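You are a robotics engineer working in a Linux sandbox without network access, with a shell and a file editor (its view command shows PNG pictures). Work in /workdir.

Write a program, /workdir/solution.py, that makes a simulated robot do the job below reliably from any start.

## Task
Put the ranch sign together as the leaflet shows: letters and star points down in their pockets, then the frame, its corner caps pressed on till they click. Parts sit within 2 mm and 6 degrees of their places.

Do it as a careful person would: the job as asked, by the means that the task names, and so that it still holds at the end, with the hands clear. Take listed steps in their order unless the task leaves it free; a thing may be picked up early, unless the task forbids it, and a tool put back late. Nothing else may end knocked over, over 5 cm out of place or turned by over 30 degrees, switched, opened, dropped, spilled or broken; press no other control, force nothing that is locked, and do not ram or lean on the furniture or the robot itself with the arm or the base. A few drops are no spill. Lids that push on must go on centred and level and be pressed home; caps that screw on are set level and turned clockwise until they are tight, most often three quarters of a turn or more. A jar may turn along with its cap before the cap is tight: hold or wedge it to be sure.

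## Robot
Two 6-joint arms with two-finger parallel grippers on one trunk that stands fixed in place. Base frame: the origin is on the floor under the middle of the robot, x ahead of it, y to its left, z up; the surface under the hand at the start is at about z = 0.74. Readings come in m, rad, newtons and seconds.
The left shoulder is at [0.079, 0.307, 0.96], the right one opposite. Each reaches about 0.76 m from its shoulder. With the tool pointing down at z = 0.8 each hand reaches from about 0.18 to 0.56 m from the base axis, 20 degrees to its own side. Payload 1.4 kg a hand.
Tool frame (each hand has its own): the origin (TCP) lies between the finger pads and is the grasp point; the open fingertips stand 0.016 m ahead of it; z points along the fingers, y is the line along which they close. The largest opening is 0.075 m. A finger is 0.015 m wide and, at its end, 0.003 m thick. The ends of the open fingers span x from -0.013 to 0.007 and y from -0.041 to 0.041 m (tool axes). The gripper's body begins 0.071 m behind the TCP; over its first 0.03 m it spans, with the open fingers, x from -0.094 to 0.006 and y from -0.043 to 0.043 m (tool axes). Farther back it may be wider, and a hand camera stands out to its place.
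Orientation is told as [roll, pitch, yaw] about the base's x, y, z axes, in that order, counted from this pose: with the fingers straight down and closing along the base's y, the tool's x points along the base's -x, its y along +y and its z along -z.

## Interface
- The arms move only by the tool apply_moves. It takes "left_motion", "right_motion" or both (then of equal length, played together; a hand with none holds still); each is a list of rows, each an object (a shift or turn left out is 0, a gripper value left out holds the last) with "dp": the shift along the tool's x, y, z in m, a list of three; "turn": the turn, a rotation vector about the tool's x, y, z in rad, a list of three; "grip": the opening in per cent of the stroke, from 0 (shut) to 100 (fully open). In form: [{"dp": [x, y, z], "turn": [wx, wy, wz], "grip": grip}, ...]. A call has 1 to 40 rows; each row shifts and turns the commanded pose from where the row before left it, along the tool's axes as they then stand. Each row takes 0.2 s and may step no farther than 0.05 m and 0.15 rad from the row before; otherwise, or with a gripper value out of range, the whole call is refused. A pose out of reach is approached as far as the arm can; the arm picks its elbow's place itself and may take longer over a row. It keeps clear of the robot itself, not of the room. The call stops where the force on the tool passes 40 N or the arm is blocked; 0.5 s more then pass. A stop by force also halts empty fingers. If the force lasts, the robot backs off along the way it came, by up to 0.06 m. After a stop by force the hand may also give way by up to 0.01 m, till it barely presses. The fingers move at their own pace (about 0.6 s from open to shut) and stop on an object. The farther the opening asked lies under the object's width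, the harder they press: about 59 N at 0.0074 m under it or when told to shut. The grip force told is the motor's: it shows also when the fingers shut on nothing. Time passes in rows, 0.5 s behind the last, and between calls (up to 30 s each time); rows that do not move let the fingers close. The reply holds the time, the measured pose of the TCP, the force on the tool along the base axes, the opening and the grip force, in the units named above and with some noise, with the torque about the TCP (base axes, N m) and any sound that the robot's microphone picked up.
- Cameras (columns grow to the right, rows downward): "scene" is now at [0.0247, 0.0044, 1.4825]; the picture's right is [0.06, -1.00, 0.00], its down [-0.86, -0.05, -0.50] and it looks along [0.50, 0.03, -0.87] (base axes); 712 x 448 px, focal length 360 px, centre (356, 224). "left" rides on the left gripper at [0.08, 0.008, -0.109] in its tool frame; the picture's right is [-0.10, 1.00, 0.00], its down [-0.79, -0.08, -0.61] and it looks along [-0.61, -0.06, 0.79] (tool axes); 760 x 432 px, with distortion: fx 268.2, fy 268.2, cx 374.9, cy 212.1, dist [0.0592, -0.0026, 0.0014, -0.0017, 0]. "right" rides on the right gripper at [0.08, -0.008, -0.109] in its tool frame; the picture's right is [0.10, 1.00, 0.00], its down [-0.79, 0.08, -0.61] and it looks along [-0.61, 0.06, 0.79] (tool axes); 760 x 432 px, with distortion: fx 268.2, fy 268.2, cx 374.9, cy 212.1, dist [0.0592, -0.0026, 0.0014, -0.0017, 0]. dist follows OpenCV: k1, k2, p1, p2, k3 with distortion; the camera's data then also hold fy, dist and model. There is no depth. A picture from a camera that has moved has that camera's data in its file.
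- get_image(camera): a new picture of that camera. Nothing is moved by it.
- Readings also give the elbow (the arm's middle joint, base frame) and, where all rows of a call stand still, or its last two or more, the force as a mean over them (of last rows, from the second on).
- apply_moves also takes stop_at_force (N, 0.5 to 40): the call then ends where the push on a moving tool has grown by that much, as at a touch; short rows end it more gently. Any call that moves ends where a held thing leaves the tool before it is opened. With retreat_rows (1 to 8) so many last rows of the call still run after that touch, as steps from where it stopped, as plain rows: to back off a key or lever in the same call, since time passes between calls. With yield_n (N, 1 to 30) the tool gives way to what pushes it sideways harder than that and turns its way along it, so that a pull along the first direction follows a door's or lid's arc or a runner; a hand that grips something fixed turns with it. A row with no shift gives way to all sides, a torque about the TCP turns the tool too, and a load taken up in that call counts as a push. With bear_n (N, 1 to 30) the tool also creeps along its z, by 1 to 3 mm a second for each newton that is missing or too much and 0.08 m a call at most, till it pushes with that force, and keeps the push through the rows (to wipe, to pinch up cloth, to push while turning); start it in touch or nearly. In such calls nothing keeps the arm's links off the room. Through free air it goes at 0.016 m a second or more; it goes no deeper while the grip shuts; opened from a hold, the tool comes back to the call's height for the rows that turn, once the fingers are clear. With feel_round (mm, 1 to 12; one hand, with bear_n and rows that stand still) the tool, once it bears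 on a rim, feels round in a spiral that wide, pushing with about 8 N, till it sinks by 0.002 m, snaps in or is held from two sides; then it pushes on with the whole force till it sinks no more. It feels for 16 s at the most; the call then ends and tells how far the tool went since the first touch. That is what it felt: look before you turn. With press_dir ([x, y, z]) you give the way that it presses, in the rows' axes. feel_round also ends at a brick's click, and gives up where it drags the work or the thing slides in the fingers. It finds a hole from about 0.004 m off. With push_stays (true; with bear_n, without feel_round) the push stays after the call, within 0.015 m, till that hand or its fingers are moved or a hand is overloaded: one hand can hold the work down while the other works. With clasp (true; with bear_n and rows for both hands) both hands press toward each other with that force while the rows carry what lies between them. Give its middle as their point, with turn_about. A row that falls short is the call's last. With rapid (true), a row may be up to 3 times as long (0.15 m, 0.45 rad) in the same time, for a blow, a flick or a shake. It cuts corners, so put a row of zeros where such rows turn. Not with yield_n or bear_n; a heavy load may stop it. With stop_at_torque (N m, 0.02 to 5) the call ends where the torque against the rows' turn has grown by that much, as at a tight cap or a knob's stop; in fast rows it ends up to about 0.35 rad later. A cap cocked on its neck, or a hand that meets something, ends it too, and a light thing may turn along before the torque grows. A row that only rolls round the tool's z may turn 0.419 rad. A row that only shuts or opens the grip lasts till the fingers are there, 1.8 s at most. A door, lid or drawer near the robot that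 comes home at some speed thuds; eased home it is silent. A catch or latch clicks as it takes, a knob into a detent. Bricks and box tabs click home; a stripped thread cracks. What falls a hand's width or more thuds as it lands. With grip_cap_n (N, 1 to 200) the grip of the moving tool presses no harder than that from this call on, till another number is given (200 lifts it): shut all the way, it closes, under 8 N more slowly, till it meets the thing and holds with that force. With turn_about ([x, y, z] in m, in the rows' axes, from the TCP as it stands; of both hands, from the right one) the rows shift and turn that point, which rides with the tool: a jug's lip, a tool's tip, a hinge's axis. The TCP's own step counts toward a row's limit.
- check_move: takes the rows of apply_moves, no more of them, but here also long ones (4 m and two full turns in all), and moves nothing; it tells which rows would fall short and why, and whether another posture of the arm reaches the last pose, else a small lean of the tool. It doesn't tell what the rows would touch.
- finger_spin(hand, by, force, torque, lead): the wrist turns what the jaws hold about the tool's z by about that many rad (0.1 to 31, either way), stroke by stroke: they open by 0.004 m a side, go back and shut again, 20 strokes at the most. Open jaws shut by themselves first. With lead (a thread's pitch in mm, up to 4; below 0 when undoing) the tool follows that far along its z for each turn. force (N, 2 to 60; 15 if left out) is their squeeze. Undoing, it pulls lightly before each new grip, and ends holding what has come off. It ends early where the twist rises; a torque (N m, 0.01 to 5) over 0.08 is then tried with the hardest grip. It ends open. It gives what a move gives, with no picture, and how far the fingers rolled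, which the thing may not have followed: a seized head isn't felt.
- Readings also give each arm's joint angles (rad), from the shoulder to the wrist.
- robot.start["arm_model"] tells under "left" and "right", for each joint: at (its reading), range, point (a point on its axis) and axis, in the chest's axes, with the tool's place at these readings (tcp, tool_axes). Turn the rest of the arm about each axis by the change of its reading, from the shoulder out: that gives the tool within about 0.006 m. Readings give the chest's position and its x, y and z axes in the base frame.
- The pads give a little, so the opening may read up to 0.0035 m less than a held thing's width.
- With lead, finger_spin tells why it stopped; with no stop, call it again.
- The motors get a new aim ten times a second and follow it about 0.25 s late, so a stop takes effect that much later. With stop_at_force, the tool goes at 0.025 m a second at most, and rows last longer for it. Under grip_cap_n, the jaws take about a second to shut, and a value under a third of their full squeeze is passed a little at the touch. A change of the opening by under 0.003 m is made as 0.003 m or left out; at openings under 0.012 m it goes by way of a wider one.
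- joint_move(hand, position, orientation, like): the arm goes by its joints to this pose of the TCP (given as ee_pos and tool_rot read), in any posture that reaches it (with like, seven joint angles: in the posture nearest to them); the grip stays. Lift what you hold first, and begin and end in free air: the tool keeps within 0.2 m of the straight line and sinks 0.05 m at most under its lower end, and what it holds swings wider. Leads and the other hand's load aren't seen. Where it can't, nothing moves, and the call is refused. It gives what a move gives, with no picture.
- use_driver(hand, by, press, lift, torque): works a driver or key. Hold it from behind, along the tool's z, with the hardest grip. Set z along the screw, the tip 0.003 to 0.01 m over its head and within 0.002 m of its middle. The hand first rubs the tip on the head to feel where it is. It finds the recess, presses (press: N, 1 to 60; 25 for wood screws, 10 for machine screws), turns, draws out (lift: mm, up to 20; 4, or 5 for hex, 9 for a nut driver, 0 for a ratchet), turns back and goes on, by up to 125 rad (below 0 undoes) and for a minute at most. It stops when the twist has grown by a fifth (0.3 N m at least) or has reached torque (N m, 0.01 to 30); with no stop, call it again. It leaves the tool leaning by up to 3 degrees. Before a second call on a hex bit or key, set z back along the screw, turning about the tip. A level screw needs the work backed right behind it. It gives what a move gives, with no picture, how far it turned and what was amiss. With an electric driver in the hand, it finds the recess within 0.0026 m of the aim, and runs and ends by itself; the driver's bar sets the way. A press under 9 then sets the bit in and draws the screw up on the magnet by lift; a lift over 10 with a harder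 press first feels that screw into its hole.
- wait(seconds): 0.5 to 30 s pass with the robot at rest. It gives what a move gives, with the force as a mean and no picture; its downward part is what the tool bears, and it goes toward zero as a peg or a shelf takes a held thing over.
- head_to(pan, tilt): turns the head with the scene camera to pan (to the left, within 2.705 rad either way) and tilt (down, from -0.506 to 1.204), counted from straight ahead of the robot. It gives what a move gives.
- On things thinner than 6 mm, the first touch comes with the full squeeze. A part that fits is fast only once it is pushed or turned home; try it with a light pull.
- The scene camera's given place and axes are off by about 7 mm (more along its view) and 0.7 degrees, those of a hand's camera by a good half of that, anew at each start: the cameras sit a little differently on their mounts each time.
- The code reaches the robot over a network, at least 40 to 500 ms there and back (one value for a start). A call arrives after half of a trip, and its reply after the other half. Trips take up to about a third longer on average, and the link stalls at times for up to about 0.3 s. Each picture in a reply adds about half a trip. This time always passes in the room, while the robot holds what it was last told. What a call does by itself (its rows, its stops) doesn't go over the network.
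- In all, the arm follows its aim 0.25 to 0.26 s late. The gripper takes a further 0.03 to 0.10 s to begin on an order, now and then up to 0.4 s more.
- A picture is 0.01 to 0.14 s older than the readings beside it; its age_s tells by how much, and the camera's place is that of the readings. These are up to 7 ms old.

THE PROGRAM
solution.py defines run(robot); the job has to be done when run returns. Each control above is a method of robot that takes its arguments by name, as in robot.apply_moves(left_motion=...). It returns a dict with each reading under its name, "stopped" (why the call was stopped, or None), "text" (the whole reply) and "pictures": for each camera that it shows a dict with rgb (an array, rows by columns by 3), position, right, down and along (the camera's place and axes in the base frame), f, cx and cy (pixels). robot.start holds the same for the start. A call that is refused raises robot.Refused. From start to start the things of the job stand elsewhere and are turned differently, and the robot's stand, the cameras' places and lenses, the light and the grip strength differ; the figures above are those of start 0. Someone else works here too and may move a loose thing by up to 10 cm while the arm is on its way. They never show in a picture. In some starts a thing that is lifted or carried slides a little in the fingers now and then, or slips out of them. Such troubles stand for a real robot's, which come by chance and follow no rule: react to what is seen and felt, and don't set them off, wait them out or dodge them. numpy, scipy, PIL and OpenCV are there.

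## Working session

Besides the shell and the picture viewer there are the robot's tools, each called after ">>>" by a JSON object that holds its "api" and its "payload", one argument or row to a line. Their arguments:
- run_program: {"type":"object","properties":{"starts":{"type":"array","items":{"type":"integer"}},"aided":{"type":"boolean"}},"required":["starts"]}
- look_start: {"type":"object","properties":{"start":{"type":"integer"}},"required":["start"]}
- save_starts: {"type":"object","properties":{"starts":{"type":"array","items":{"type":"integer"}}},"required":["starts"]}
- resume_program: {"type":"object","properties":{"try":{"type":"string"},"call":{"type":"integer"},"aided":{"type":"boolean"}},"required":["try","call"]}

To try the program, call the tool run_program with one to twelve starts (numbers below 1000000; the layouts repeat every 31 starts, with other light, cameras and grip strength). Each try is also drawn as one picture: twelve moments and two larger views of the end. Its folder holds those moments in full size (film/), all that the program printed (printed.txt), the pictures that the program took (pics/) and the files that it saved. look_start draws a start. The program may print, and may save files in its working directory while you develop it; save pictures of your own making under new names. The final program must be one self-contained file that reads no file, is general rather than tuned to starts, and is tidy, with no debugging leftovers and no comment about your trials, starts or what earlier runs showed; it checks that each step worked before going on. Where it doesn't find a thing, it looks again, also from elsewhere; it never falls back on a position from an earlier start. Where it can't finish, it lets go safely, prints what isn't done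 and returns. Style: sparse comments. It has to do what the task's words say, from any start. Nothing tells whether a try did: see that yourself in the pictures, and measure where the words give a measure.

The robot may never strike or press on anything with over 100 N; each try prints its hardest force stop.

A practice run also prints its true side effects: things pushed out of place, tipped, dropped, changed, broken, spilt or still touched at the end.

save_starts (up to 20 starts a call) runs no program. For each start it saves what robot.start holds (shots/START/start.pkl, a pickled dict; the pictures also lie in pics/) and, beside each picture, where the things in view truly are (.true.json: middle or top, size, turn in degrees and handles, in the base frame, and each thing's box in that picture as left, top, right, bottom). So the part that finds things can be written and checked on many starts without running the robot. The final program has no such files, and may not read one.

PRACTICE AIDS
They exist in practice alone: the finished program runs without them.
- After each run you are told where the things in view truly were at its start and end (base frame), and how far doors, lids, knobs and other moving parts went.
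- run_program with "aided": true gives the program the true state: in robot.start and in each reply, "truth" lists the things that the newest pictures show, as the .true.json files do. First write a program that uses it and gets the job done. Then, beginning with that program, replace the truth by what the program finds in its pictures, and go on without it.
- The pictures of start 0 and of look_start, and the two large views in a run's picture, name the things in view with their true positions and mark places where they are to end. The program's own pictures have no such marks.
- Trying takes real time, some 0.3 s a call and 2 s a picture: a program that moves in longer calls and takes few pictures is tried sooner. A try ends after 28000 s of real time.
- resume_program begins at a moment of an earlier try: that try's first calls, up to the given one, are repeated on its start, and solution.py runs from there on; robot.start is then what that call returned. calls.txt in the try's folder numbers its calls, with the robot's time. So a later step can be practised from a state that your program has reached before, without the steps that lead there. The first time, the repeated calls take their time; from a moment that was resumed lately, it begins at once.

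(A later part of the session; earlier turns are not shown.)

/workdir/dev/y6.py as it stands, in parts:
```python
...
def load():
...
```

View /workdir/runs/060_start252/film.png

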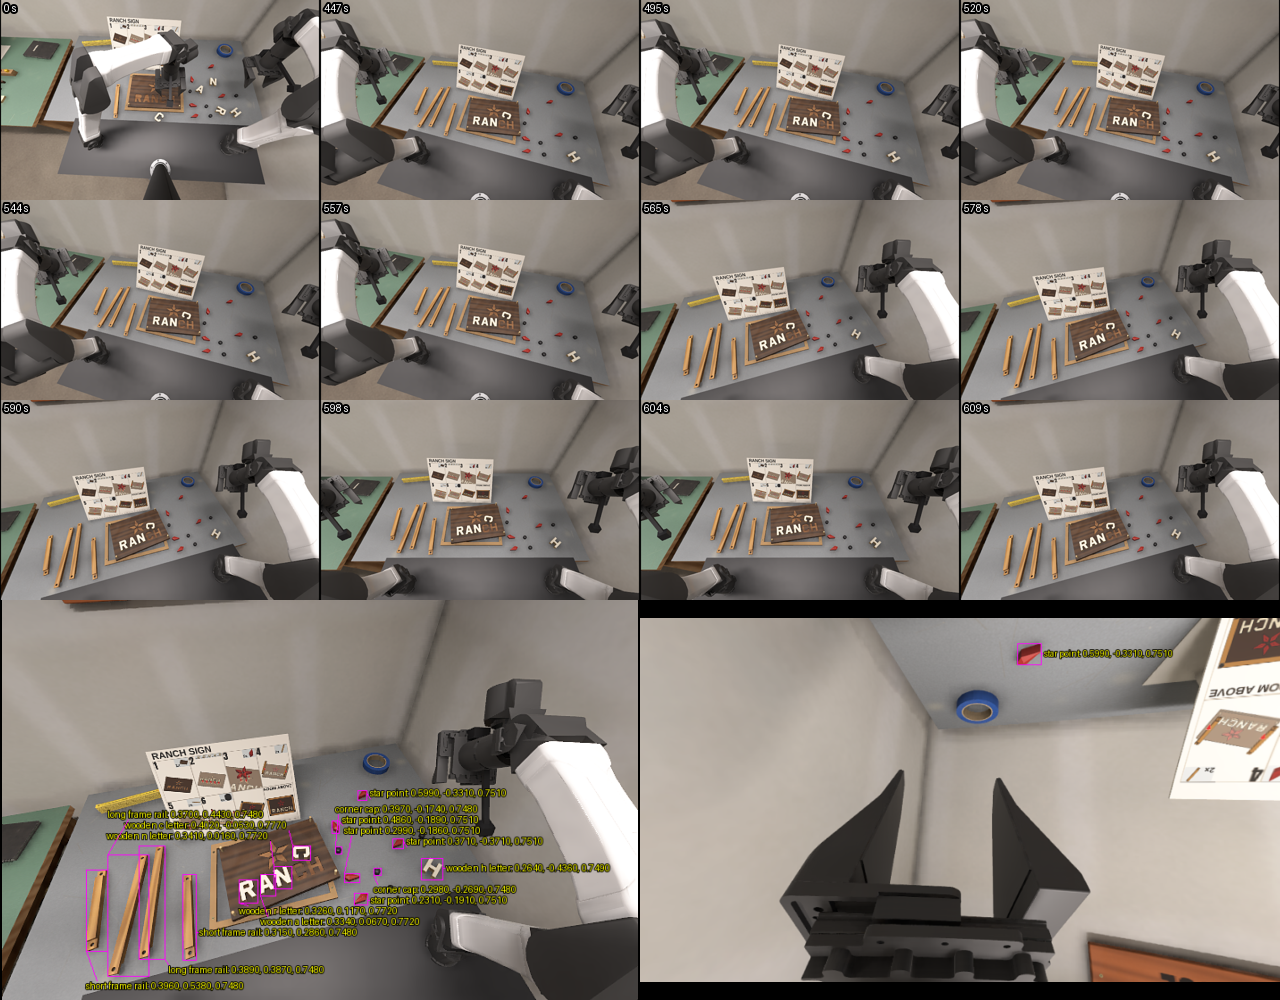

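View /workdir/runs/060_start250/film.png

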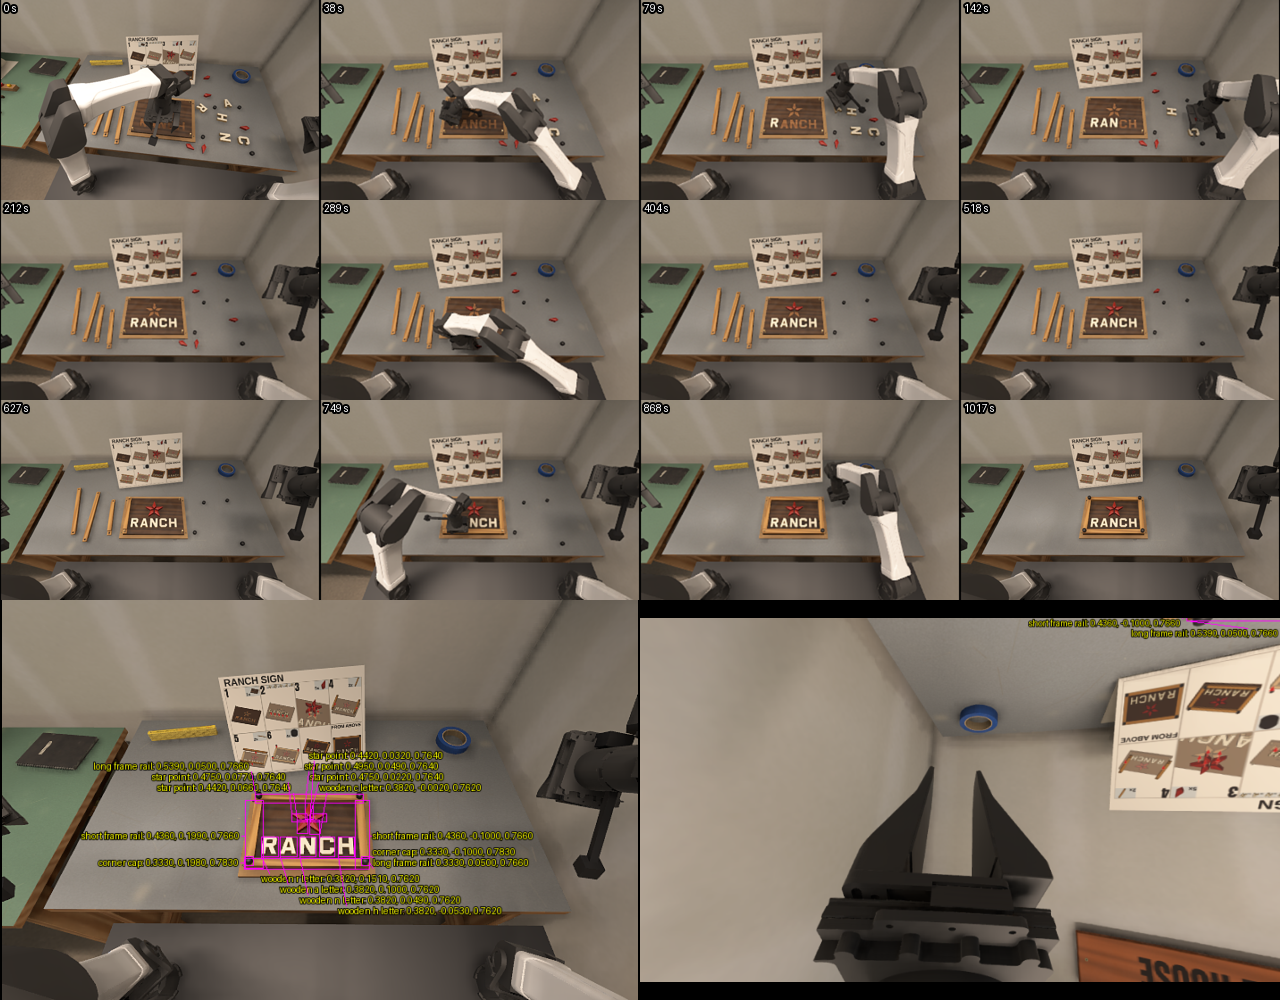

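```bash
cd /workdir; wc -l runs/060_start252/calls.txt; head -150 runs/060_start252/calls.txt | cut -c1-200; ls runs/060_start252/pics | head -100 | tr '\n' ' '
```

```text
457 runs/060_start252/calls.txt
1 1.9 s joint_move
2 3.2 s joint_move
3 4.7 s head_to
4 4.9 s get_image
5 9.7 s apply_moves
6 10.0 s get_image
7 12.9 s apply_moves
8 13.2 s get_image
9 17.1 s apply_moves
10 17.4 s get_image
11 20.5 s apply_moves
12 20.8 s get_image
13 24.8 s apply_moves
14 25.1 s get_image
15 26.9 s apply_moves
16 28.4 s apply_moves
17 28.7 s get_image
18 30.1 s apply_moves
19 32.1 s apply_moves
20 33.6 s apply_moves
21 39.6 s apply_moves
22 39.8 s get_image
23 48.6 s apply_moves
24 49.8 s apply_moves
25 51.0 s apply_moves
26 53.0 s apply_moves
27 53.3 s get_image
28 62.5 s apply_moves
29 65.2 s apply_moves
30 65.5 s get_image
31 67.4 s apply_moves
32 69.0 s apply_moves
33 69.2 s get_image
34 70.5 s apply_moves
35 72.7 s apply_moves
36 74.1 s apply_moves
37 78.5 s apply_moves
38 78.8 s get_image
39 86.9 s apply_moves
40 88.1 s apply_moves
41 89.6 s apply_moves
42 91.6 s apply_moves
43 91.8 s get_image
44 96.1 s apply_moves
45 96.3 s get_image
46 98.2 s apply_moves
47 99.8 s apply_moves
48 100.0 s get_image
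49 101.4 s apply_moves
50 103.4 s apply_moves
51 104.8 s apply_moves
52 109.6 s apply_moves
53 109.9 s get_image
54 118.9 s apply_moves
55 120.1 s apply_moves
56 121.6 s apply_moves
57 123.5 s apply_moves
58 123.8 s get_image
59 130.1 s apply_moves
60 130.3 s get_image
61 136.6 s apply_moves
62 137.9 s head_to
63 138.2 s get_image
64 142.9 s apply_moves
65 143.2 s get_image
66 146.3 s apply_moves
67 146.5 s get_image
68 150.4 s apply_moves
69 150.7 s get_image
70 153.7 s apply_moves
71 154.0 s get_image
72 158.7 s apply_moves
73 158.9 s get_image
74 166.0 s apply_moves
75 170.0 s apply_moves
76 170.3 s get_image
77 172.4 s apply_moves
78 174.0 s apply_moves
79 174.3 s get_image
80 176.5 s apply_moves
81 177.7 s apply_moves
82 179.4 s apply_moves
83 180.9 s apply_moves
84 184.7 s apply_moves
85 184.9 s get_image
86 187.8 s apply_moves
87 189.0 s apply_moves
88 190.2 s apply_moves
89 192.2 s apply_moves
90 196.1 s apply_moves
91 196.3 s get_image
92 198.4 s apply_moves
93 199.9 s apply_moves
94 200.2 s get_image
95 201.7 s apply_moves
96 203.6 s apply_moves
97 205.1 s apply_moves
98 209.6 s apply_moves
99 209.9 s get_image
100 218.9 s apply_moves
101 220.1 s apply_moves
102 221.6 s apply_moves
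103 221.9 s get_image
104 230.8 s apply_moves
105 232.0 s apply_moves
106 233.4 s apply_moves
107 233.7 s get_image
108 242.6 s apply_moves
109 248.0 s apply_moves
110 248.2 s get_image
111 251.1 s apply_moves
112 252.4 s apply_moves
113 253.8 s apply_moves
114 255.8 s apply_moves
115 259.2 s apply_moves
116 260.5 s head_to
117 260.8 s get_image
118 262.6 s head_to
119 262.8 s get_image
120 264.7 s head_to
121 264.9 s get_image
122 266.6 s head_to
123 267.0 s get_image
124 268.6 s head_to
125 268.9 s get_image
126 270.7 s head_to
127 271.0 s get_image
128 272.8 s head_to
129 273.1 s get_image
130 274.8 s head_to
131 275.0 s get_image
132 276.9 s head_to
133 277.2 s get_image
134 279.0 s head_to
135 279.3 s get_image
136 281.0 s head_to
137 281.2 s get_image
138 283.1 s head_to
139 283.4 s get_image
140 285.1 s head_to
141 285.4 s get_image
142 287.1 s head_to
143 287.3 s get_image
144 289.2 s head_to
145 289.5 s get_image
146 291.2 s head_to
147 291.4 s get_image
148 293.1 s head_to
149 293.4 s get_image
150 295.3 s head_to
000_left.json 000_left.png 000_right.json 000_right.png 000_scene.json 000_scene.png 004_scene.json 004_scene.png 006_right.json 006_right.png 009_right.json 009_right.png 012_right.json 012_right.png 014_right.json 014_right.png 017_right.json 017_right.png 020_right.json 020_right.png 027_right.json 027_right.png 033_right.json 033_right.png 037_right.json 037_right.png 041_right.json 041_right.png 047_right.json 047_right.png 053_right.json 053_right.png 056_right.json 056_right.png 059_right.json 059_right.png 066_right.json 066_right.png 072_right.json 072_right.png 075_right.json 075_right.png 079_scene.json 079_scene.png 081_left.json 081_left.png 084_left.json 084_left.png 086_left.json 086_left.png 088_left.json 088_left.png 091_left.json 091_left.png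 095_right.json 095_right.png 098_right.json 098_right.png 105_right.json 105_right.png 112_right.json 112_right.png 116_right.json 116_right.png 122_right.json 122_right.png 127_right.json 127_right.png 132_right.json 132_right.png 136_right.json 136_right.png 143_scene.json 143_scene.png 145_scene.json 145_scene.png 147_scene.json 147_scene.png 149_scene.json 149_scene.png 151_scene.json 151_scene.png 153_scene.json 153_scene.png 155_scene.json 155_scene.png 157_scene.json 157_scene.png 159_scene.json 159_scene.png 161_scene.json 161_scene.png 163_scene.json 163_scene.png 165_scene.json 165_scene.png 167_scene.json 167_scene.png 169_scene.json 169_scene.png 
```

>>> {"api": "save_starts", "payload": {
  "starts": [250,252]
}}

```text
shots/250: start.pkl, pics/000_scene.true.json, pics/000_right.true.json, pics/000_left.true.json
shots/252: start.pkl, pics/000_scene.true.json, pics/000_right.true.json, pics/000_left.true.json
```

```bash
cd /workdir; cat dev/fp.py; python - <<'E'
import json
for s in (250,252):
    d=json.load(open(f'shots/{s}/pics/000_scene.true.json'))
    L=d if isinstance(d,list) else d.get('things',d)
    for t in L:
        if 'letter' in str(t) or 'board' in str(t): print(s,t)
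E
python dev/fp.py 060_start252 '[73,76,79,85,91,94,99,103,107,110,117]' 3
```

```text
import glob,cv2,sys,numpy as np
run='/workdir/runs/'+sys.argv[1]
calls=[l.split() for l in open(run+'/calls.txt')]
g=[c for c in calls if c[3]=='get_image']
fs=sorted((f for f in glob.glob(run+'/pics/*.png') if '/000_' not in f),key=lambda f:int(f.split('/')[-1].split('_')[0]))
m={int(c[0]):(f,c[1]) for c,f in zip(g,fs)}
sel=eval(sys.argv[2]); sel=[n for n in sel if n in m]
w=int(sys.argv[3]) if len(sys.argv)>3 else 4
W=1920//w; H=int(W*432/760)
t=[]
for n in sel:
    im=cv2.resize(cv2.imread(m[n][0]),(W,H),interpolation=cv2.INTER_AREA)
    cv2.putText(im,f'{n} {m[n][1]} {m[n][0].split("_")[-1][:-4]}',(5,20),0,0.6,(0,255,255),2); t.append(im)
while len(t)%w: t.append(t[0]*0)
cv2.imwrite('/workdir/view/a.png',np.vstack([np.hstack(t[i:i+w]) for i in range(0,len(t),w)]))
250 {'name': 'wooden r letter', 'centre': [0.509, -0.17, 0.749], 'size': [0.04, 0.052, 0.018], 'yaw': 137.0, 'tilt': 0, 'foot_top_z': [0.74, 0.758], 'box': [436, 231, 463, 254]}
250 {'name': 'wooden a letter', 'centre': [0.562, -0.321, 0.749], 'size': [0.042, 0.052, 0.018], 'yaw': -78.0, 'tilt': 0, 'foot_top_z': [0.74, 0.758], 'box': [499, 222, 518, 242]}
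250 {'name': 'wooden n letter', 'centre': [0.344, -0.28, 0.749], 'size': [0.04, 0.052, 0.018], 'yaw': 177.0, 'tilt': 0, 'foot_top_z': [0.74, 0.758], 'box': [488, 297, 515, 319]}
250 {'name': 'wooden c letter', 'centre': [0.337, -0.372, 0.749], 'size': [0.04, 0.052, 0.018], 'yaw': 179.0, 'tilt': 0, 'foot_top_z': [0.74, 0.758], 'box': [528, 305, 557, 326]}
250 {'name': 'wooden h letter', 'centre': [0.46, -0.279, 0.749], 'size': [0.04, 0.052, 0.018], 'yaw': -9.0, 'tilt': 0, 'foot_top_z': [0.74, 0.758], 'box': [482, 253, 506, 275]}
252 {'name': 'wooden r letter', 'centre': [0.269, -0.348, 0.749], 'size': [0.04, 0.052, 0.018], 'yaw': 151.0, 'tilt': 0, 'foot_top_z': [0.74, 0.758], 'box': [478, 238, 504, 259]}
252 {'name': 'wooden a letter', 'centre': [0.413, -0.239, 0.749], 'size': [0.042, 0.052, 0.018], 'yaw': -121.0, 'tilt': 0, 'foot_top_z': [0.74, 0.758], 'box': [434, 191, 453, 212]}
252 {'name': 'wooden n letter', 'centre': [0.472, -0.329, 0.749], 'size': [0.04, 0.052, 0.018], 'yaw': -98.0, 'tilt': 0, 'foot_top_z': [0.74, 0.758], 'box': [466, 174, 483, 194]}
252 {'name': 'wooden c letter', 'centre': [0.215, 0.017, 0.749], 'size': [0.04, 0.052, 0.018], 'yaw': -126.0, 'tilt': 0, 'foot_top_z': [0.74, 0.758], 'box': [344, 252, 364, 273]}
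252 {'name': 'wooden h letter', 'centre': [0.264, -0.436, 0.749], 'size': [0.04, 0.052, 0.018], 'yaw': 36.0, 'tilt': 0, 'foot_top_z': [0.74, 0.758], 'box': [511, 241, 538, 264]}
```

View /workdir/view/a.png

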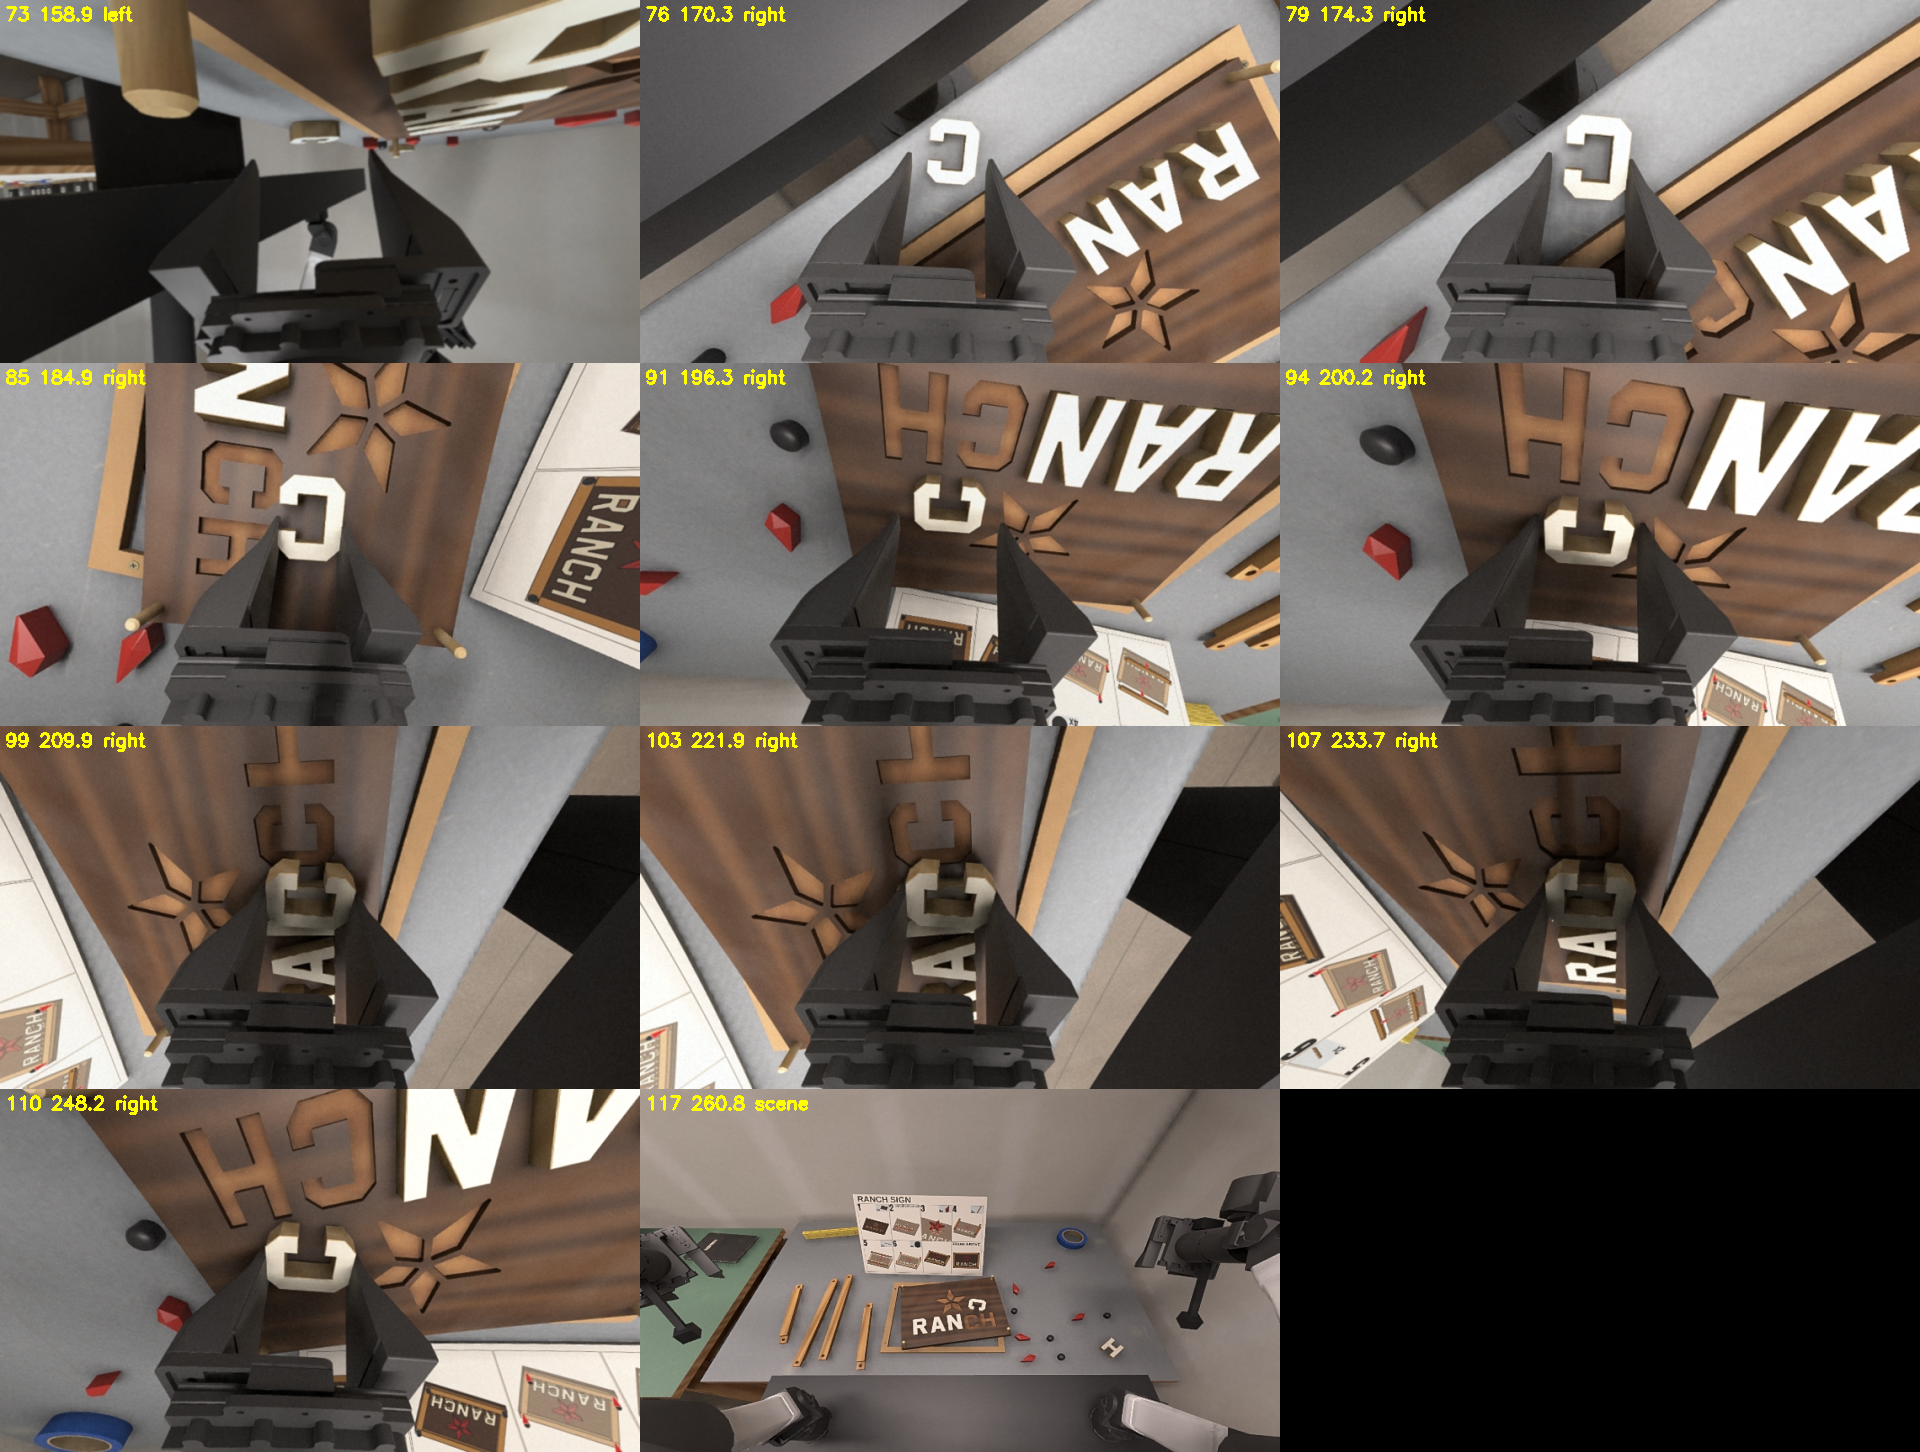

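```bash
cd /workdir; wc -l src/*.py; cat src/i_job.py
```

```text
   103 src/a_geom.py
    72 src/b_mesh.py
   158 src/c_parts.py
   226 src/d_view.py
   331 src/e_arm.py
   303 src/f_bench.py
   225 src/g_survey.py
   407 src/h_plan.py
   496 src/i_job.py
  2321 total


# ---------------------------------------------------------------- the job

STAGES = (LETTER_KINDS, [STAR], [SHORT], [LONG], [CAP])
PARKS = {"left": tool((0.28, 0.49, 1.08), 0.72, 0.7), "right": tool((0.33, -0.39, 1.08), -0.32, 0.7)}
HEAD_TURNS = ((0.0, 0.95), (0.25, 1.0), (-0.25, 0.9))
STILL = (0, 0, 0)
RUBS = ((0, 0), (4, 0), (-4, 0), (0, 0), (0, 4), (0, -4), (0, 0), (4, 0), (-4, 0), (0, 0))
SWEEP = ((4, 0, 0), (5, 12, -0.12), (10, -12, -0.35), (5, 0, -0.45))
MISHAPS = (Trouble, ValueError, IndexError, cv2.error)


class Job:
    def __init__(self, robot):
        self.link = Link(robot)
        self.arms = [Arm(self.link, side) for side in PARKS]
        self.bench, self.busy, self.last, self.stale = None, None, None, True
        self.ready, self.sour, self.setbacks, self.lost, self.flip = set(), Counter(), [], [], 1

    def move_to(self, arm, T, opening=None):
        arm.travel(T, self.bench.blocks(arm.held), opening)

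    def park(self):
        if self.busy:
            self.move_to(self.busy, PARKS[self.busy.side])
        self.busy = None

    def look(self):
        """Finds the loose parts anew with the head's camera. Those that have moved are doubted."""
        self.park()
        hands = [apply(arm.at, HAND_POINTS + HAND_OPENS * arm.width) for arm in self.arms]
        first, before = self.bench is None, []
        if not first:
            before = self.bench.loose()
            self.bench.parts = [p for p in self.bench.parts if p.place is not None or p.sure]
        for pan, tilt in HEAD_TURNS:
            self.link.call("head_to", pan=pan, tilt=tilt)
            survey = Survey(self.link.picture("scene"), self.bench, hands)
            if survey.camera is not None:
                break
        else:
            raise Trouble("the board isn't in sight")
        bench, found = survey.bench, survey.loose_parts()
        for part in found:
            part.doubted = not first and not any(alike(part, p) for p in before if not p.doubted)
        bench.parts += found
        self.lost += [p for p in before if not any(alike(p, other) for other in bench.parts)]
        bench.others = survey.obstacles(bench.parts)
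        self.bench, self.stale = bench, False
        note('look', bench.board[:2, 3], len(bench.parts), len(bench.others), bool(bench.leaflet), [(p.kind.name, round(float(p.score), 2), p.doubted) for p in found if p.score < 0.7 or p.doubted])  #DEV

    def search(self, kinds):
        """Looks with the hands' cameras for parts that the head's doesn't show: where they were, then all over."""
        for part in self.lost[::-1]:
            if part.kind.whole in self.bench.lacking(kinds):
                self.lost.remove(part)
                self.bench.parts.append(part)
                return self.examine(part)
        for arm in sorted(self.arms, key=lambda arm: arm is not self.busy):
            self.use(arm)
            for far, heading, lean in ((0.34, -0.5, 0), (0.38, 0.15, 0), (0.5, -0.2, 0.4)):
                spot = arm.body.shoulder + rz(heading * arm.sign) @ (far, 0, -0.03)
                self.move_to(arm, tool(spot, heading * arm.sign, lean), 0)
                sight = Sight(self.bench, arm)
                sight.board(1)
                hand = apply(arm.at, np.vstack([shape.V for shape in sight.hand]))
                found = Survey(sight.view, self.bench, [hand], arm.body.camera(), kinds).loose_parts()
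                note('search', [(p.kind.name, round(float(p.score), 2), p.T[:2, 3]) for p in found])  #DEV
                for part in found:
                    part.doubted = True
                self.bench.parts += found
                if found:
                    return
        self.bench.ruled_out, self.stale = [], True

    def examine(self, part):
        """Sees from close by how a doubted part lies, or rules it out."""
        used, guess, bench = [], Part(part.kind, part.T), self.bench
        note('%.0f' % self.link.now['clock'], 'EXAMINE', part.kind.name, part.T[:2, 3], end=' ')  #DEV
        self.setbacks.append(guess)
        for _ in range(2):
            arm, T = viewpoint(bench, self.arms, self.busy, part.T[:3, 3], used)
            self.use(arm)
            self.move_to(arm, T, STROKE)
            sight = Sight(bench, arm)
            sight.board(1)
            if sight.recognise(part):
                note('is', ([part.kind.whole] + TUMBLED).index(part.kind), truth_of(part, part.T))  #DEV
                if not part.sure and bench.pinned(part) and part.T[2, 3] < FACE_Z + 0.002:
                    part.place, part.T = bench.pinned(part)
                part.sure, part.doubted = True, False
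                return
            part.kind, part.T, used = guess.kind, guess.T, [T]
        note('RULED OUT', truth_of(part, part.T))  #DEV
        bench.parts.remove(part)
        bench.ruled_out.append(guess)
        self.stale = True

    def use(self, arm):
        """Lets this arm work; the first time, it looks at the board from several sides to learn where it is."""
        if self.busy is not arm:
            self.park()
        self.busy = arm
        if arm in self.ready:
            return
        way = (self.bench.board[:3, 3] - arm.body.shoulder)[:2]
        far, heading, seen = norm(way), np.arctan2(way[1], way[0]), 0
        for k, (short, most, z, turn, lean) in enumerate(((0.12, 0.42, 0.89, 0, 0), (0.05, 0.47, 0.84, 0.7, 0),
                                                          (0.05, 0.47, 0.84, -0.7, 0), (0, 0.58, 0.83, 0, 0.55))):
            spot = arm.body.shoulder[:2] + way / far * np.clip(far - short, 0.27, most)
            poses = np.array([tool((*spot, z), heading + turn * arm.sign, lean + 0.15 * more) for more in range(4)])
            self.move_to(arm, poses[np.argmin(strain(arm, poses, 0.012) + np.arange(4))])
            sight = Sight(self.bench, arm)
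            if k == 0:
                sight.own_hand()
            seen += sight.board(8)
        note('calibrated', arm.side, seen)  #DEV
        if seen < 3:
            raise Trouble("the hand's camera doesn't find the board")
        self.ready.add(arm)

    def find(self, arm, part, T, opening):
        """Goes to the tool pose T and finds the part from there."""
        self.move_to(arm, T, opening)
        sight = Sight(self.bench, arm)
        sight.board(1)
        start = part.T
        for loose in (5, 12):
            turn = bool(part.kind.period) * loose * 0.025 / max(part.kind.radius, 0.025) + 0.01
            arm.body.mark(start, spread(loose, loose, 0, 0, 0, turn))
            if sight.lying(part):
                return
        raise Trouble("the part isn't where it was")

    def lies_as_thought(self, move):
        """Looks at a part from where it is to be taken, which tells its sides apart best."""
        arm, part, lie = move.arm, move.part, move.part.kind
        self.move_to(arm, shift(z=RISE) @ move.start @ move.hold, STROKE)
        sight = Sight(self.bench, arm)
        sight.board(1)
        if not sight.recognise(part):
            part.kind, part.T = lie, move.start
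        return part.kind is lie and abs(lie.period and wrap(yaw_of(inv(move.start) @ part.T), lie.period)) < 0.7

    def take(self, move):
        arm, part, grasp, hold = move.arm, move.part, move.grasp, move.hold
        part.T = move.start
        gap = room(self.bench.blocks(part), np.array([part.T @ hold]), grasp.width + 0.008)[0]
        spare = np.clip(0.006 + 2 * gap, 0.005, 0.014) + 0.012 * tilt_of(move.skew)
        self.find(arm, part, shift(z=RISE) @ part.T @ hold, grasp.width + spare)
        pinch = apply(inv(grasp.T), grasp.pinch)
        arm.lower(part.T @ hold, pinch)
        Sight(self.bench, arm).lying(part)
        if arm.land(part.T @ hold, pinch) > 0.005:
            raise Trouble("the fingers don't get down round the part")
        for force in (12, 200):
            arm.grip(0, force)
            note('w%.1f' % ((arm.width - grasp.width) * 1e3), end=' ')  #DEV
            if not -0.004 - 0.005 * (part.kind in TUMBLED) < arm.width - grasp.width < (0.002 if force > 12 else 0.005):
                arm.grip(grasp.width + 0.01)
                raise Trouble("the fingers didn't close on the part")
        note()  #DEV
        arm.held, arm.grasp = part, grasp.squeezed(inv(arm.at) @ part.T)
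        arm.taken, self.link.clicked = arm.grasp, False

    def hover(self, arm, T):
        """Brings the held part to T and measures it and the board from there."""
        T = T @ inv(arm.grasp)
        if norm((arm.at - T)[:2, 3]) < 0.02:
            arm.go(shift(z=T[2, 3] - arm.at[2, 3]) @ arm.at, 0.01)
            arm.go(T)
        else:
            self.move_to(arm, T)
        if arm.width < 0.009:
            raise Trouble("the part has left the fingers")
        sight = Sight(self.bench, arm)
        sight.board()
        if arm.held.kind not in TUMBLED:
            sight.in_hand()

    def let_go(self, arm, T, spare):
        part, arm.held = arm.held, None
        part.T, part.sure = T, True
        arm.grip(arm.width + spare)
        arm.go(shift(z=RISE) @ arm.at, 0.012)

    def set_down(self, arm, T):
        """Sets the held part on the table. A tilted one is pulled over as the jaws, just ajar, are drawn off it."""
        self.hover(arm, shift(z=0.012) @ T)
        down, middle, push = shift(z=-0.001) @ T @ inv(arm.grasp), arm.grasp[:3, 3], (0, 0, -2.5)
        arm.work([(4, down, STILL, middle), (3, down, push, middle)])
        note('down', mmdeg(inv(T) @ arm.at @ arm.grasp))  #DEV
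        if tilt_of(T) < 0.1:
            return self.let_go(arm, level(arm.at @ arm.grasp, T[2, 3]), 0.009)
        part, arm.held, way = arm.held, None, T[:3, 2] * (1, 1, 0)
        part.T = T
        self.doubt(part)
        steps = [(3, down, push, middle), (12, shift(*WITHDRAWAL * way) @ down, push + 2.8 * way, middle)]
        arm.work(steps, opening=arm.width + 0.003)
        arm.go(shift(z=RISE) @ arm.at, 0.012)

    def doubt(self, part):
        part.sure, part.doubted, self.stale = False, True, True

    def seat(self, arm, goal, entry):
        """Dips one corner into the pocket, slides it home, lays the part level and wiggles it down."""
        back, corner, middle = inv(arm.grasp), apply(arm.grasp, entry.point), arm.grasp[:3, 3]
        axes = goal[:3, :3] @ np.array([-entry.across, -entry.along, (0, 0, -1), np.cross(entry.across, (0, 0, 1))]).T
        home = (0, 0, -POCKET, 0)
        steps = [(5, (1, 1, -1, 1), (0, 0, 0, 0), corner), (2, (1, 1, -1.2, 1), (0, 0, 2.5, 0), corner),
                 (4, (0, 1, -2.5, 1), (3, 0.5, 2.5, 0), corner), (4, (0, 0, -4, 1), (1.5, 3.5, 3, 0), corner),
                 (5, (0, 0, -POCKET, 0.4), (2, 2, 4, 0), corner), (3, home, (0, 0, 5, 0), middle)]
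        steps += [(2, (*home, yaw), (a, 0, 6, b), middle)
                  for yaw, a, b in ((2, -2.5, 0), (-2, 0, 2.5), (-2, 2.5, 0), (2, 0, -2.5))]
        steps += [(3, home, (0, 0, 2, 0), middle)]
        arm.work([(rows, goal @ entry.pose(*state) @ back, axes @ force, point) for rows, state, force, point in steps])
        note('end', mmdeg(inv(goal) @ arm.at @ arm.grasp), truth_of(arm.held, goal), end=' ')  #DEV
        return (arm.at @ arm.grasp - goal)[2, 3] < (0.002 if arm.held.kind is STAR else 0.0032)

    def thread(self, arm, goal, entry):
        """Catches the pin with the part's near hole, then any other pin with its far hole, and sinks it."""
        back, mouth, span = inv(arm.grasp), apply(arm.grasp, entry.point), -2 * entry.point[0]
        axes, link, bias = goal[:3, :3] * (entry.way, 1, -1), self.link, np.zeros(3)

        def play(steps, share=0.0):
            """Tells where the hole's mouth has got to, counted from the pin's top as the entry counts."""
            point, aim = apply(arm.grasp, entry.point + (share * span, 0, 0)), shift(*axes @ bias * MM) @ goal
            arm.work([(rows, aim @ entry.pose(*state) @ back, axes @ force, point) for rows, state, force in steps])
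            at = (apply(inv(goal) @ arm.at, mouth) - (entry.point[0], 0, entry.top)) * (entry.way, 1, 1) / MM
            note('(%.1f %.1f %.1f)' % tuple(at), end=' ')  #DEV
            return at

        def wiggle(state, side, down, y=0.0):
            return [(1, state, (side * np.cos(a), side * np.sin(a) + y, down)) for a in np.arange(1, 9) * np.pi / 4]

        for y in (0, 2.2, -2.2):
            for again in range(3):
                *spot, touch = play([(3, (-3.5, y, 4, 1), STILL)] * bool(y or again) + [(5, (-3.5, y, -2.5, 1), STILL)])
                miss = np.subtract(spot, (-3.5, y))
                bias[:2] = np.clip(bias[:2] - 0.6 * miss, -7, 7)
                if -3 < miss[0] < 2.5 and abs(miss[1]) < 2:
                    break
            note('S', end='')  #DEV
            steps, beyond = [(1, (-3.5, y, touch, 1), (0, 0, 1.8))], (5, y, touch - 1.2, 1)
            for push in (1.5, 3.5, 5.5):
                if play(steps + [(6 if steps else 3, beyond, (push, 0, 1.8))])[0] > -1.5:
                    break
                steps = []
            level_off = (1.5, y, min(touch, 0) - 6, 0.4 * bool(span))
            steps = [(4, level_off, (1.5, 0, 2.5)), *wiggle(level_off, 1.5, 2.5), (1, level_off, (0, 0, 1.5))]
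            *spot, sunk = play(steps)
            caught = sunk < max(min(touch - 3.2, -3.5), -6)
            if caught or link.clicked:
                break
        if not link.clicked and (not caught or norm(spot) > 6.5):
            play([(3, (0, 0, 3, 0.5), STILL)])
            return link.clicked
        if not span:
            for force in (12, 20, 28):
                if not link.clicked:
                    play([(4, (0, 0, -8.5, 0), (0, 0, force)), (1, (0, 0, -8.5, 0), (0, 0, force))])
            play([(3, (0, 0, -8.5, 0), (0, 0, 1))])
            if not link.clicked:
                play([(3, (0, 0, -4, 0), STILL)])
            return link.clicked
        swing = self.flip * MM / span
        play([(rows, (0, 0, -6.5, tilt, aside * swing), (0, 0, 1.5)) for rows, aside, tilt in SWEEP], 0.3)
        tilt, outward = SWEEP[-1][2], np.sign(axes[:, 1] @ (goal - self.bench.board)[:3, 3])
        yaw = outward * 0.012 * (arm.held.kind is LONG)
        end = (0, 0, -entry.depth, tilt, yaw)
        shoves = [(3, (way, 0, -entry.depth, tilt - 0.05 * k, yaw), (4 * way, outward, 3))
                  for k, way in enumerate((1, -1, 1, -1))]
        rest = (3, (0, 0, -entry.depth, 0), (0, 0, 1))
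        play([(6, end, (0, 0, 1.5)), *wiggle(end, 3, 2.5, outward), *shoves, rest], 0.1)
        note('end', mmdeg(inv(goal) @ arm.at @ arm.grasp), truth_of(arm.held, goal), end=' ')  #DEV
        return norm((arm.at @ arm.grasp - goal)[:2, 3]) < 0.0065

    def coax(self, move):
        """Feels for the pin with the held end of a rail whose other end is on its pin, and works it down."""
        arm, part, goal = move.arm, move.part, move.end
        near, far = holes(part.kind)
        point, back, span = apply(arm.grasp, near), shift(*-far) @ inv(arm.grasp), norm(far - near) / MM

        def play(sink, steps):
            height = max(apply(inv(goal) @ arm.at, point)[2] / MM - sink, 0)
            arm.work([(rows, goal @ pose(rz(-y / span) @ ry(height / span), far) @ back, goal[:3, :3] @ force, point)
                      for rows, y, force in steps])
            note('(%.1f %.1f %.1f)' % tuple((apply(inv(goal) @ arm.at, point) - near) / MM), truth_of(part, goal), end=' ')  #DEV
            return height

        for push in (0, 3, -3, 1.5, -1.5, 4, -4):
            if not play(4, [(4, 5, (push, 1, -2.5)), (8, -5, (push, -1, -2.5)), (4, 0, (push, 0, -2.5))]):
                break
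        play(0, [(3, 0, (0, 0, -1))])
        part.place = move.place
        self.let_go(arm, goal, 0.005)
        self.inspect([part])

    def fit_in(self, move):
        arm, part, goal = move.arm, move.part, move.end
        for k in range(3):
            entry = move.entries[k % len(move.entries)]
            note('  try', ENTRIES[part.kind].index(entry), end=' ')  #DEV
            self.hover(arm, goal @ entry.hover)
            clicked = part.kind is CAP and self.link.clicked
            if clicked or (self.seat if isinstance(entry, Entry) else self.thread)(arm, goal, entry):
                note('HOME')  #DEV
                part.place = move.place
                self.let_go(arm, goal, 0.005)
                if part.kind is not CAP and not self.shows_home(arm, [part]):
                    self.inspect([part])
                if part.kind in RAILS and part.place is None:
                    self.flip = -self.flip
                note('  LEFT', part.place is not None, truth_of(part, goal))  #DEV
                return
            note('FAIL')  #DEV
        raise Trouble("the part doesn't go in")

    def shows_home(self, arm, parts):
        """Those of these placed parts that the hand's camera shows flat down in their places."""
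        sight = Sight(self.bench, arm)
        arm.body.P[21:27, 21:27] += np.diag(spread(1, 1, 1, 0.3, 0.3, 0.3) ** 2)
        found, home = sight.board(), []
        for part in parts:
            rise, part.shown = sight.rise(part)
            if found and rise < (0.003 if part.kind in RAILS else 0.0023):
                home.append(part)
        return home

    def inspect(self, parts):
        """Looks at each end of these placed parts; what doesn't show home from two sides is loose again."""
        spots = [(p, apply(p.T, (x, 0, 0))) for p in parts
                 for x in ((-0.8 * p.kind.radius, 0.8 * p.kind.radius) if p.kind in RAILS else (0,))]
        doubted = []
        while spots:
            part, point = spots[0]
            arm, T = viewpoint(self.bench, self.arms, self.busy, point, [T for p, T in doubted if p is part])
            self.use(arm)
            self.move_to(arm, T, STROKE)
            near = [spot for spot in spots if norm(spot[1] - point) < 0.065]
            home = self.shows_home(arm, {p for p, _ in near})
            note('inspected', part.kind.name, len(home), len(near))  #DEV
            spots = [s for s in spots if not (s[0] in home and any(s is n for n in near))]
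            if part not in home:
                doubted.append((part, T))
                if sum(p is part for p, _ in doubted) == 2:
                    note('LOOSE', part.kind.name, truth_of(part, part.T))  #DEV
                    part.T, part.place, part.doubted = part.shown, None, True
                    spots = [s for s in spots if s[0] is not part]

    def put_down(self, move):
        """Gets rid of a part that is still in the hand."""
        arm, part = move.arm, move.part
        try:
            if part.kind is CAP and self.link.clicked:
                part.place = move.place
                self.let_go(arm, move.end, 0.005)
            elif arm.width > move.grasp.width - 0.009:
                planner = Planner(self.bench, self.arms, part, self.sour)
                way = planner.refuge(np.where([hold == (arm, move.grasp) for hold in planner.holds], 0, np.inf))
                self.set_down(arm, way[1] if way else move.start)
        except MISHAPS:
            arm.grip(move.grasp.width + 0.01)
        finally:
            arm.held = None

    def carry(self, move):
        arm, part = move.arm, move.part
        note('%.0f' % self.link.now['clock'], part.kind.name, arm.side, 'lean', round(move.grasp.lean / DEG), *['SKEW', round(tilt_of(move.skew) / DEG)] * bool(tilt_of(move.skew) > .01), 'to', move.place, end=' ')  #DEV
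        self.use(arm)
        try:
            handled_rail = part.kind in RAILS and part.sure and not self.bench.pinned(part)
            if (part.kind in TUMBLED or handled_rail) and not self.lies_as_thought(move):
                note('OTHER LIE')  #DEV
                return
            self.take(move)
            if move.place is None:
                self.set_down(arm, move.end)
            elif move.entries:
                self.fit_in(move)
            else:
                self.coax(move)
            self.last = part
        except MISHAPS:
            note('\nTROUBLE', *mishap())  #DEV
            self.sour[arm, move.grasp] += 2
            if arm.held:
                self.put_down(move)
            if part.place is None:
                self.doubt(part)
            self.stale = True

    def draw(self, drag):
        arm, part, tip = drag.arm, drag.part, drag.point
        note('%.0f' % self.link.now['clock'], 'DRAG', part.kind.name, arm.side, round(tilt_of(drag.hand @ pose(DOWN)) / DEG), part.T[:2, 3], drag.touch * 1e3, end=' ')  #DEV
        self.use(arm)
        try:
            self.find(arm, part, shift(z=0.035) @ drag.start, 0)
            arm.go(shift(z=0.01) @ drag.start)
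            Sight(self.bench, arm).lying(part)
            note('over', (apply(arm.at, tip) - apply(drag.start, tip)) * 1e3, end=' ')  #DEV
            down = np.array([0, 0, -2.0])
            arm.work([(4, drag.start, STILL, tip), (2, drag.start, down, tip)])
            note('on', (apply(arm.at, tip) - apply(drag.start, tip)) * 1e3, end=' ')  #DEV
            Sight(self.bench, arm)  #DEV
            arm.work([(14, drag.stroke @ drag.start, down - drag.out, tip)])
            note('off', (apply(arm.at, tip) - apply(drag.start, tip)) * 1e3)  #DEV
            Sight(self.bench, arm)  #DEV
            arm.go(shift(*RISE * np.array([0, 0, 1]) + 0.004 * drag.out) @ arm.at, 0.012)
        finally:
            self.doubt(part)

    def tamp(self, part, arm, press):
        """Rubs a rail that has stuck on its pins down into its place."""
        place, goal = self.bench.pinned(part)
        note('%.0f' % self.link.now['clock'], 'TAMP', arm.side, round(press.lean / DEG), mmdeg(inv(goal) @ part.T), end=' ')  #DEV
        self.use(arm)
        self.move_to(arm, shift(z=0.02) @ part.T @ press.T, 0)
        Sight(self.bench, arm).board(1)
        start, tip, down = part.T @ press.T, apply(inv(press.T), press.pinch), np.array([0, 0, -3.0])
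        steps = [(4, shift(z=0.004) @ start, STILL, tip), (3, start, down, tip)]
        for spot in RUBS:
            way = goal[:3, :2] @ spot
            steps.append((4, shift(*way * MM) @ goal @ press.T, down + 0.5 * way, tip))
        arm.work(steps)
        note(truth_of(part, goal))  #DEV
        arm.go(shift(z=RISE) @ arm.at, 0.012)
        part.T, part.place = goal, place
        self.inspect([part])

    def advance(self, kinds):
        """Takes one step with the handiest loose part of these kinds."""
        bench = self.bench
        tried = {p: sum(alike(p, spot) for spot in self.setbacks) for p in bench.loose(kinds)}
        parts = sorted(tried, key=lambda p: (tried[p] // 3, p is not self.last, p.T[2, 3] < FACE_Z - 0.01,
                                             KINDS.index(p.kind.whole), norm((p.T - bench.board)[:2, 3])))
        for part in parts:
            if part.doubted:
                return self.examine(part)
            pinned, turn = bench.pinned(part), tried[part] % 3
            move = pinned and turn == 1 and Planner(bench, self.arms, part, self.sour).by_higher_end()
            move = move or tried[part] % 5 != 4 and Planner(bench, self.arms, part, self.sour).best()
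            stuck = part.kind is LONG and pinned and (turn == 2 or not move)
            press = stuck and best_press(bench, self.arms, part)
            if press:
                return self.tamp(part, *press)
            if move:
                return self.carry(move)
        for part in parts:
            drag = not bench.pinned(part) and best_drag(bench, self.arms, part)
            if drag:
                return self.draw(drag)
        for part in parts:
            self.doubt(part)
        if not parts:
            self.search(kinds)

    def complete(self, kinds):
        """Works till all parts of these kinds show home."""
        checked, self.stale = False, True
        for _ in range(8 * sum(len(kind.places) for kind in kinds) + 24):
            try:
                if self.stale:
                    self.look()
                if self.bench.lacking(kinds):
                    checked = False
                    self.advance(kinds)
                elif checked or kinds == [CAP]:
                    return True
                else:
                    self.inspect([p for kind in kinds for p in self.bench.placed(kind).values()])
                    checked = True
            except MISHAPS:
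                note('\nTROUBLE!', *mishap())  #DEV
                self.stale = True
        return False

    def run(self):
        for arm in self.arms:
            try:
                arm.jump(PARKS[arm.side])
            except Trouble:
                arm.go(PARKS[arm.side], 0.04)
        done = all(self.complete(kinds) for kinds in dev_stages(STAGES))
        for _ in range(3):
            with suppress(*MISHAPS):
                self.park()
        if not done:
            lacking = Counter(kind.name for kind in (self.bench.lacking(KINDS) if self.bench else KINDS))
            listed = ", ".join(f"{name} x{n}" for name, n in lacking.items())
            print("Not done:", f"still to be placed are {listed}" if listed else "the last check didn't succeed")


def run(robot):
    Job(robot).run()
```

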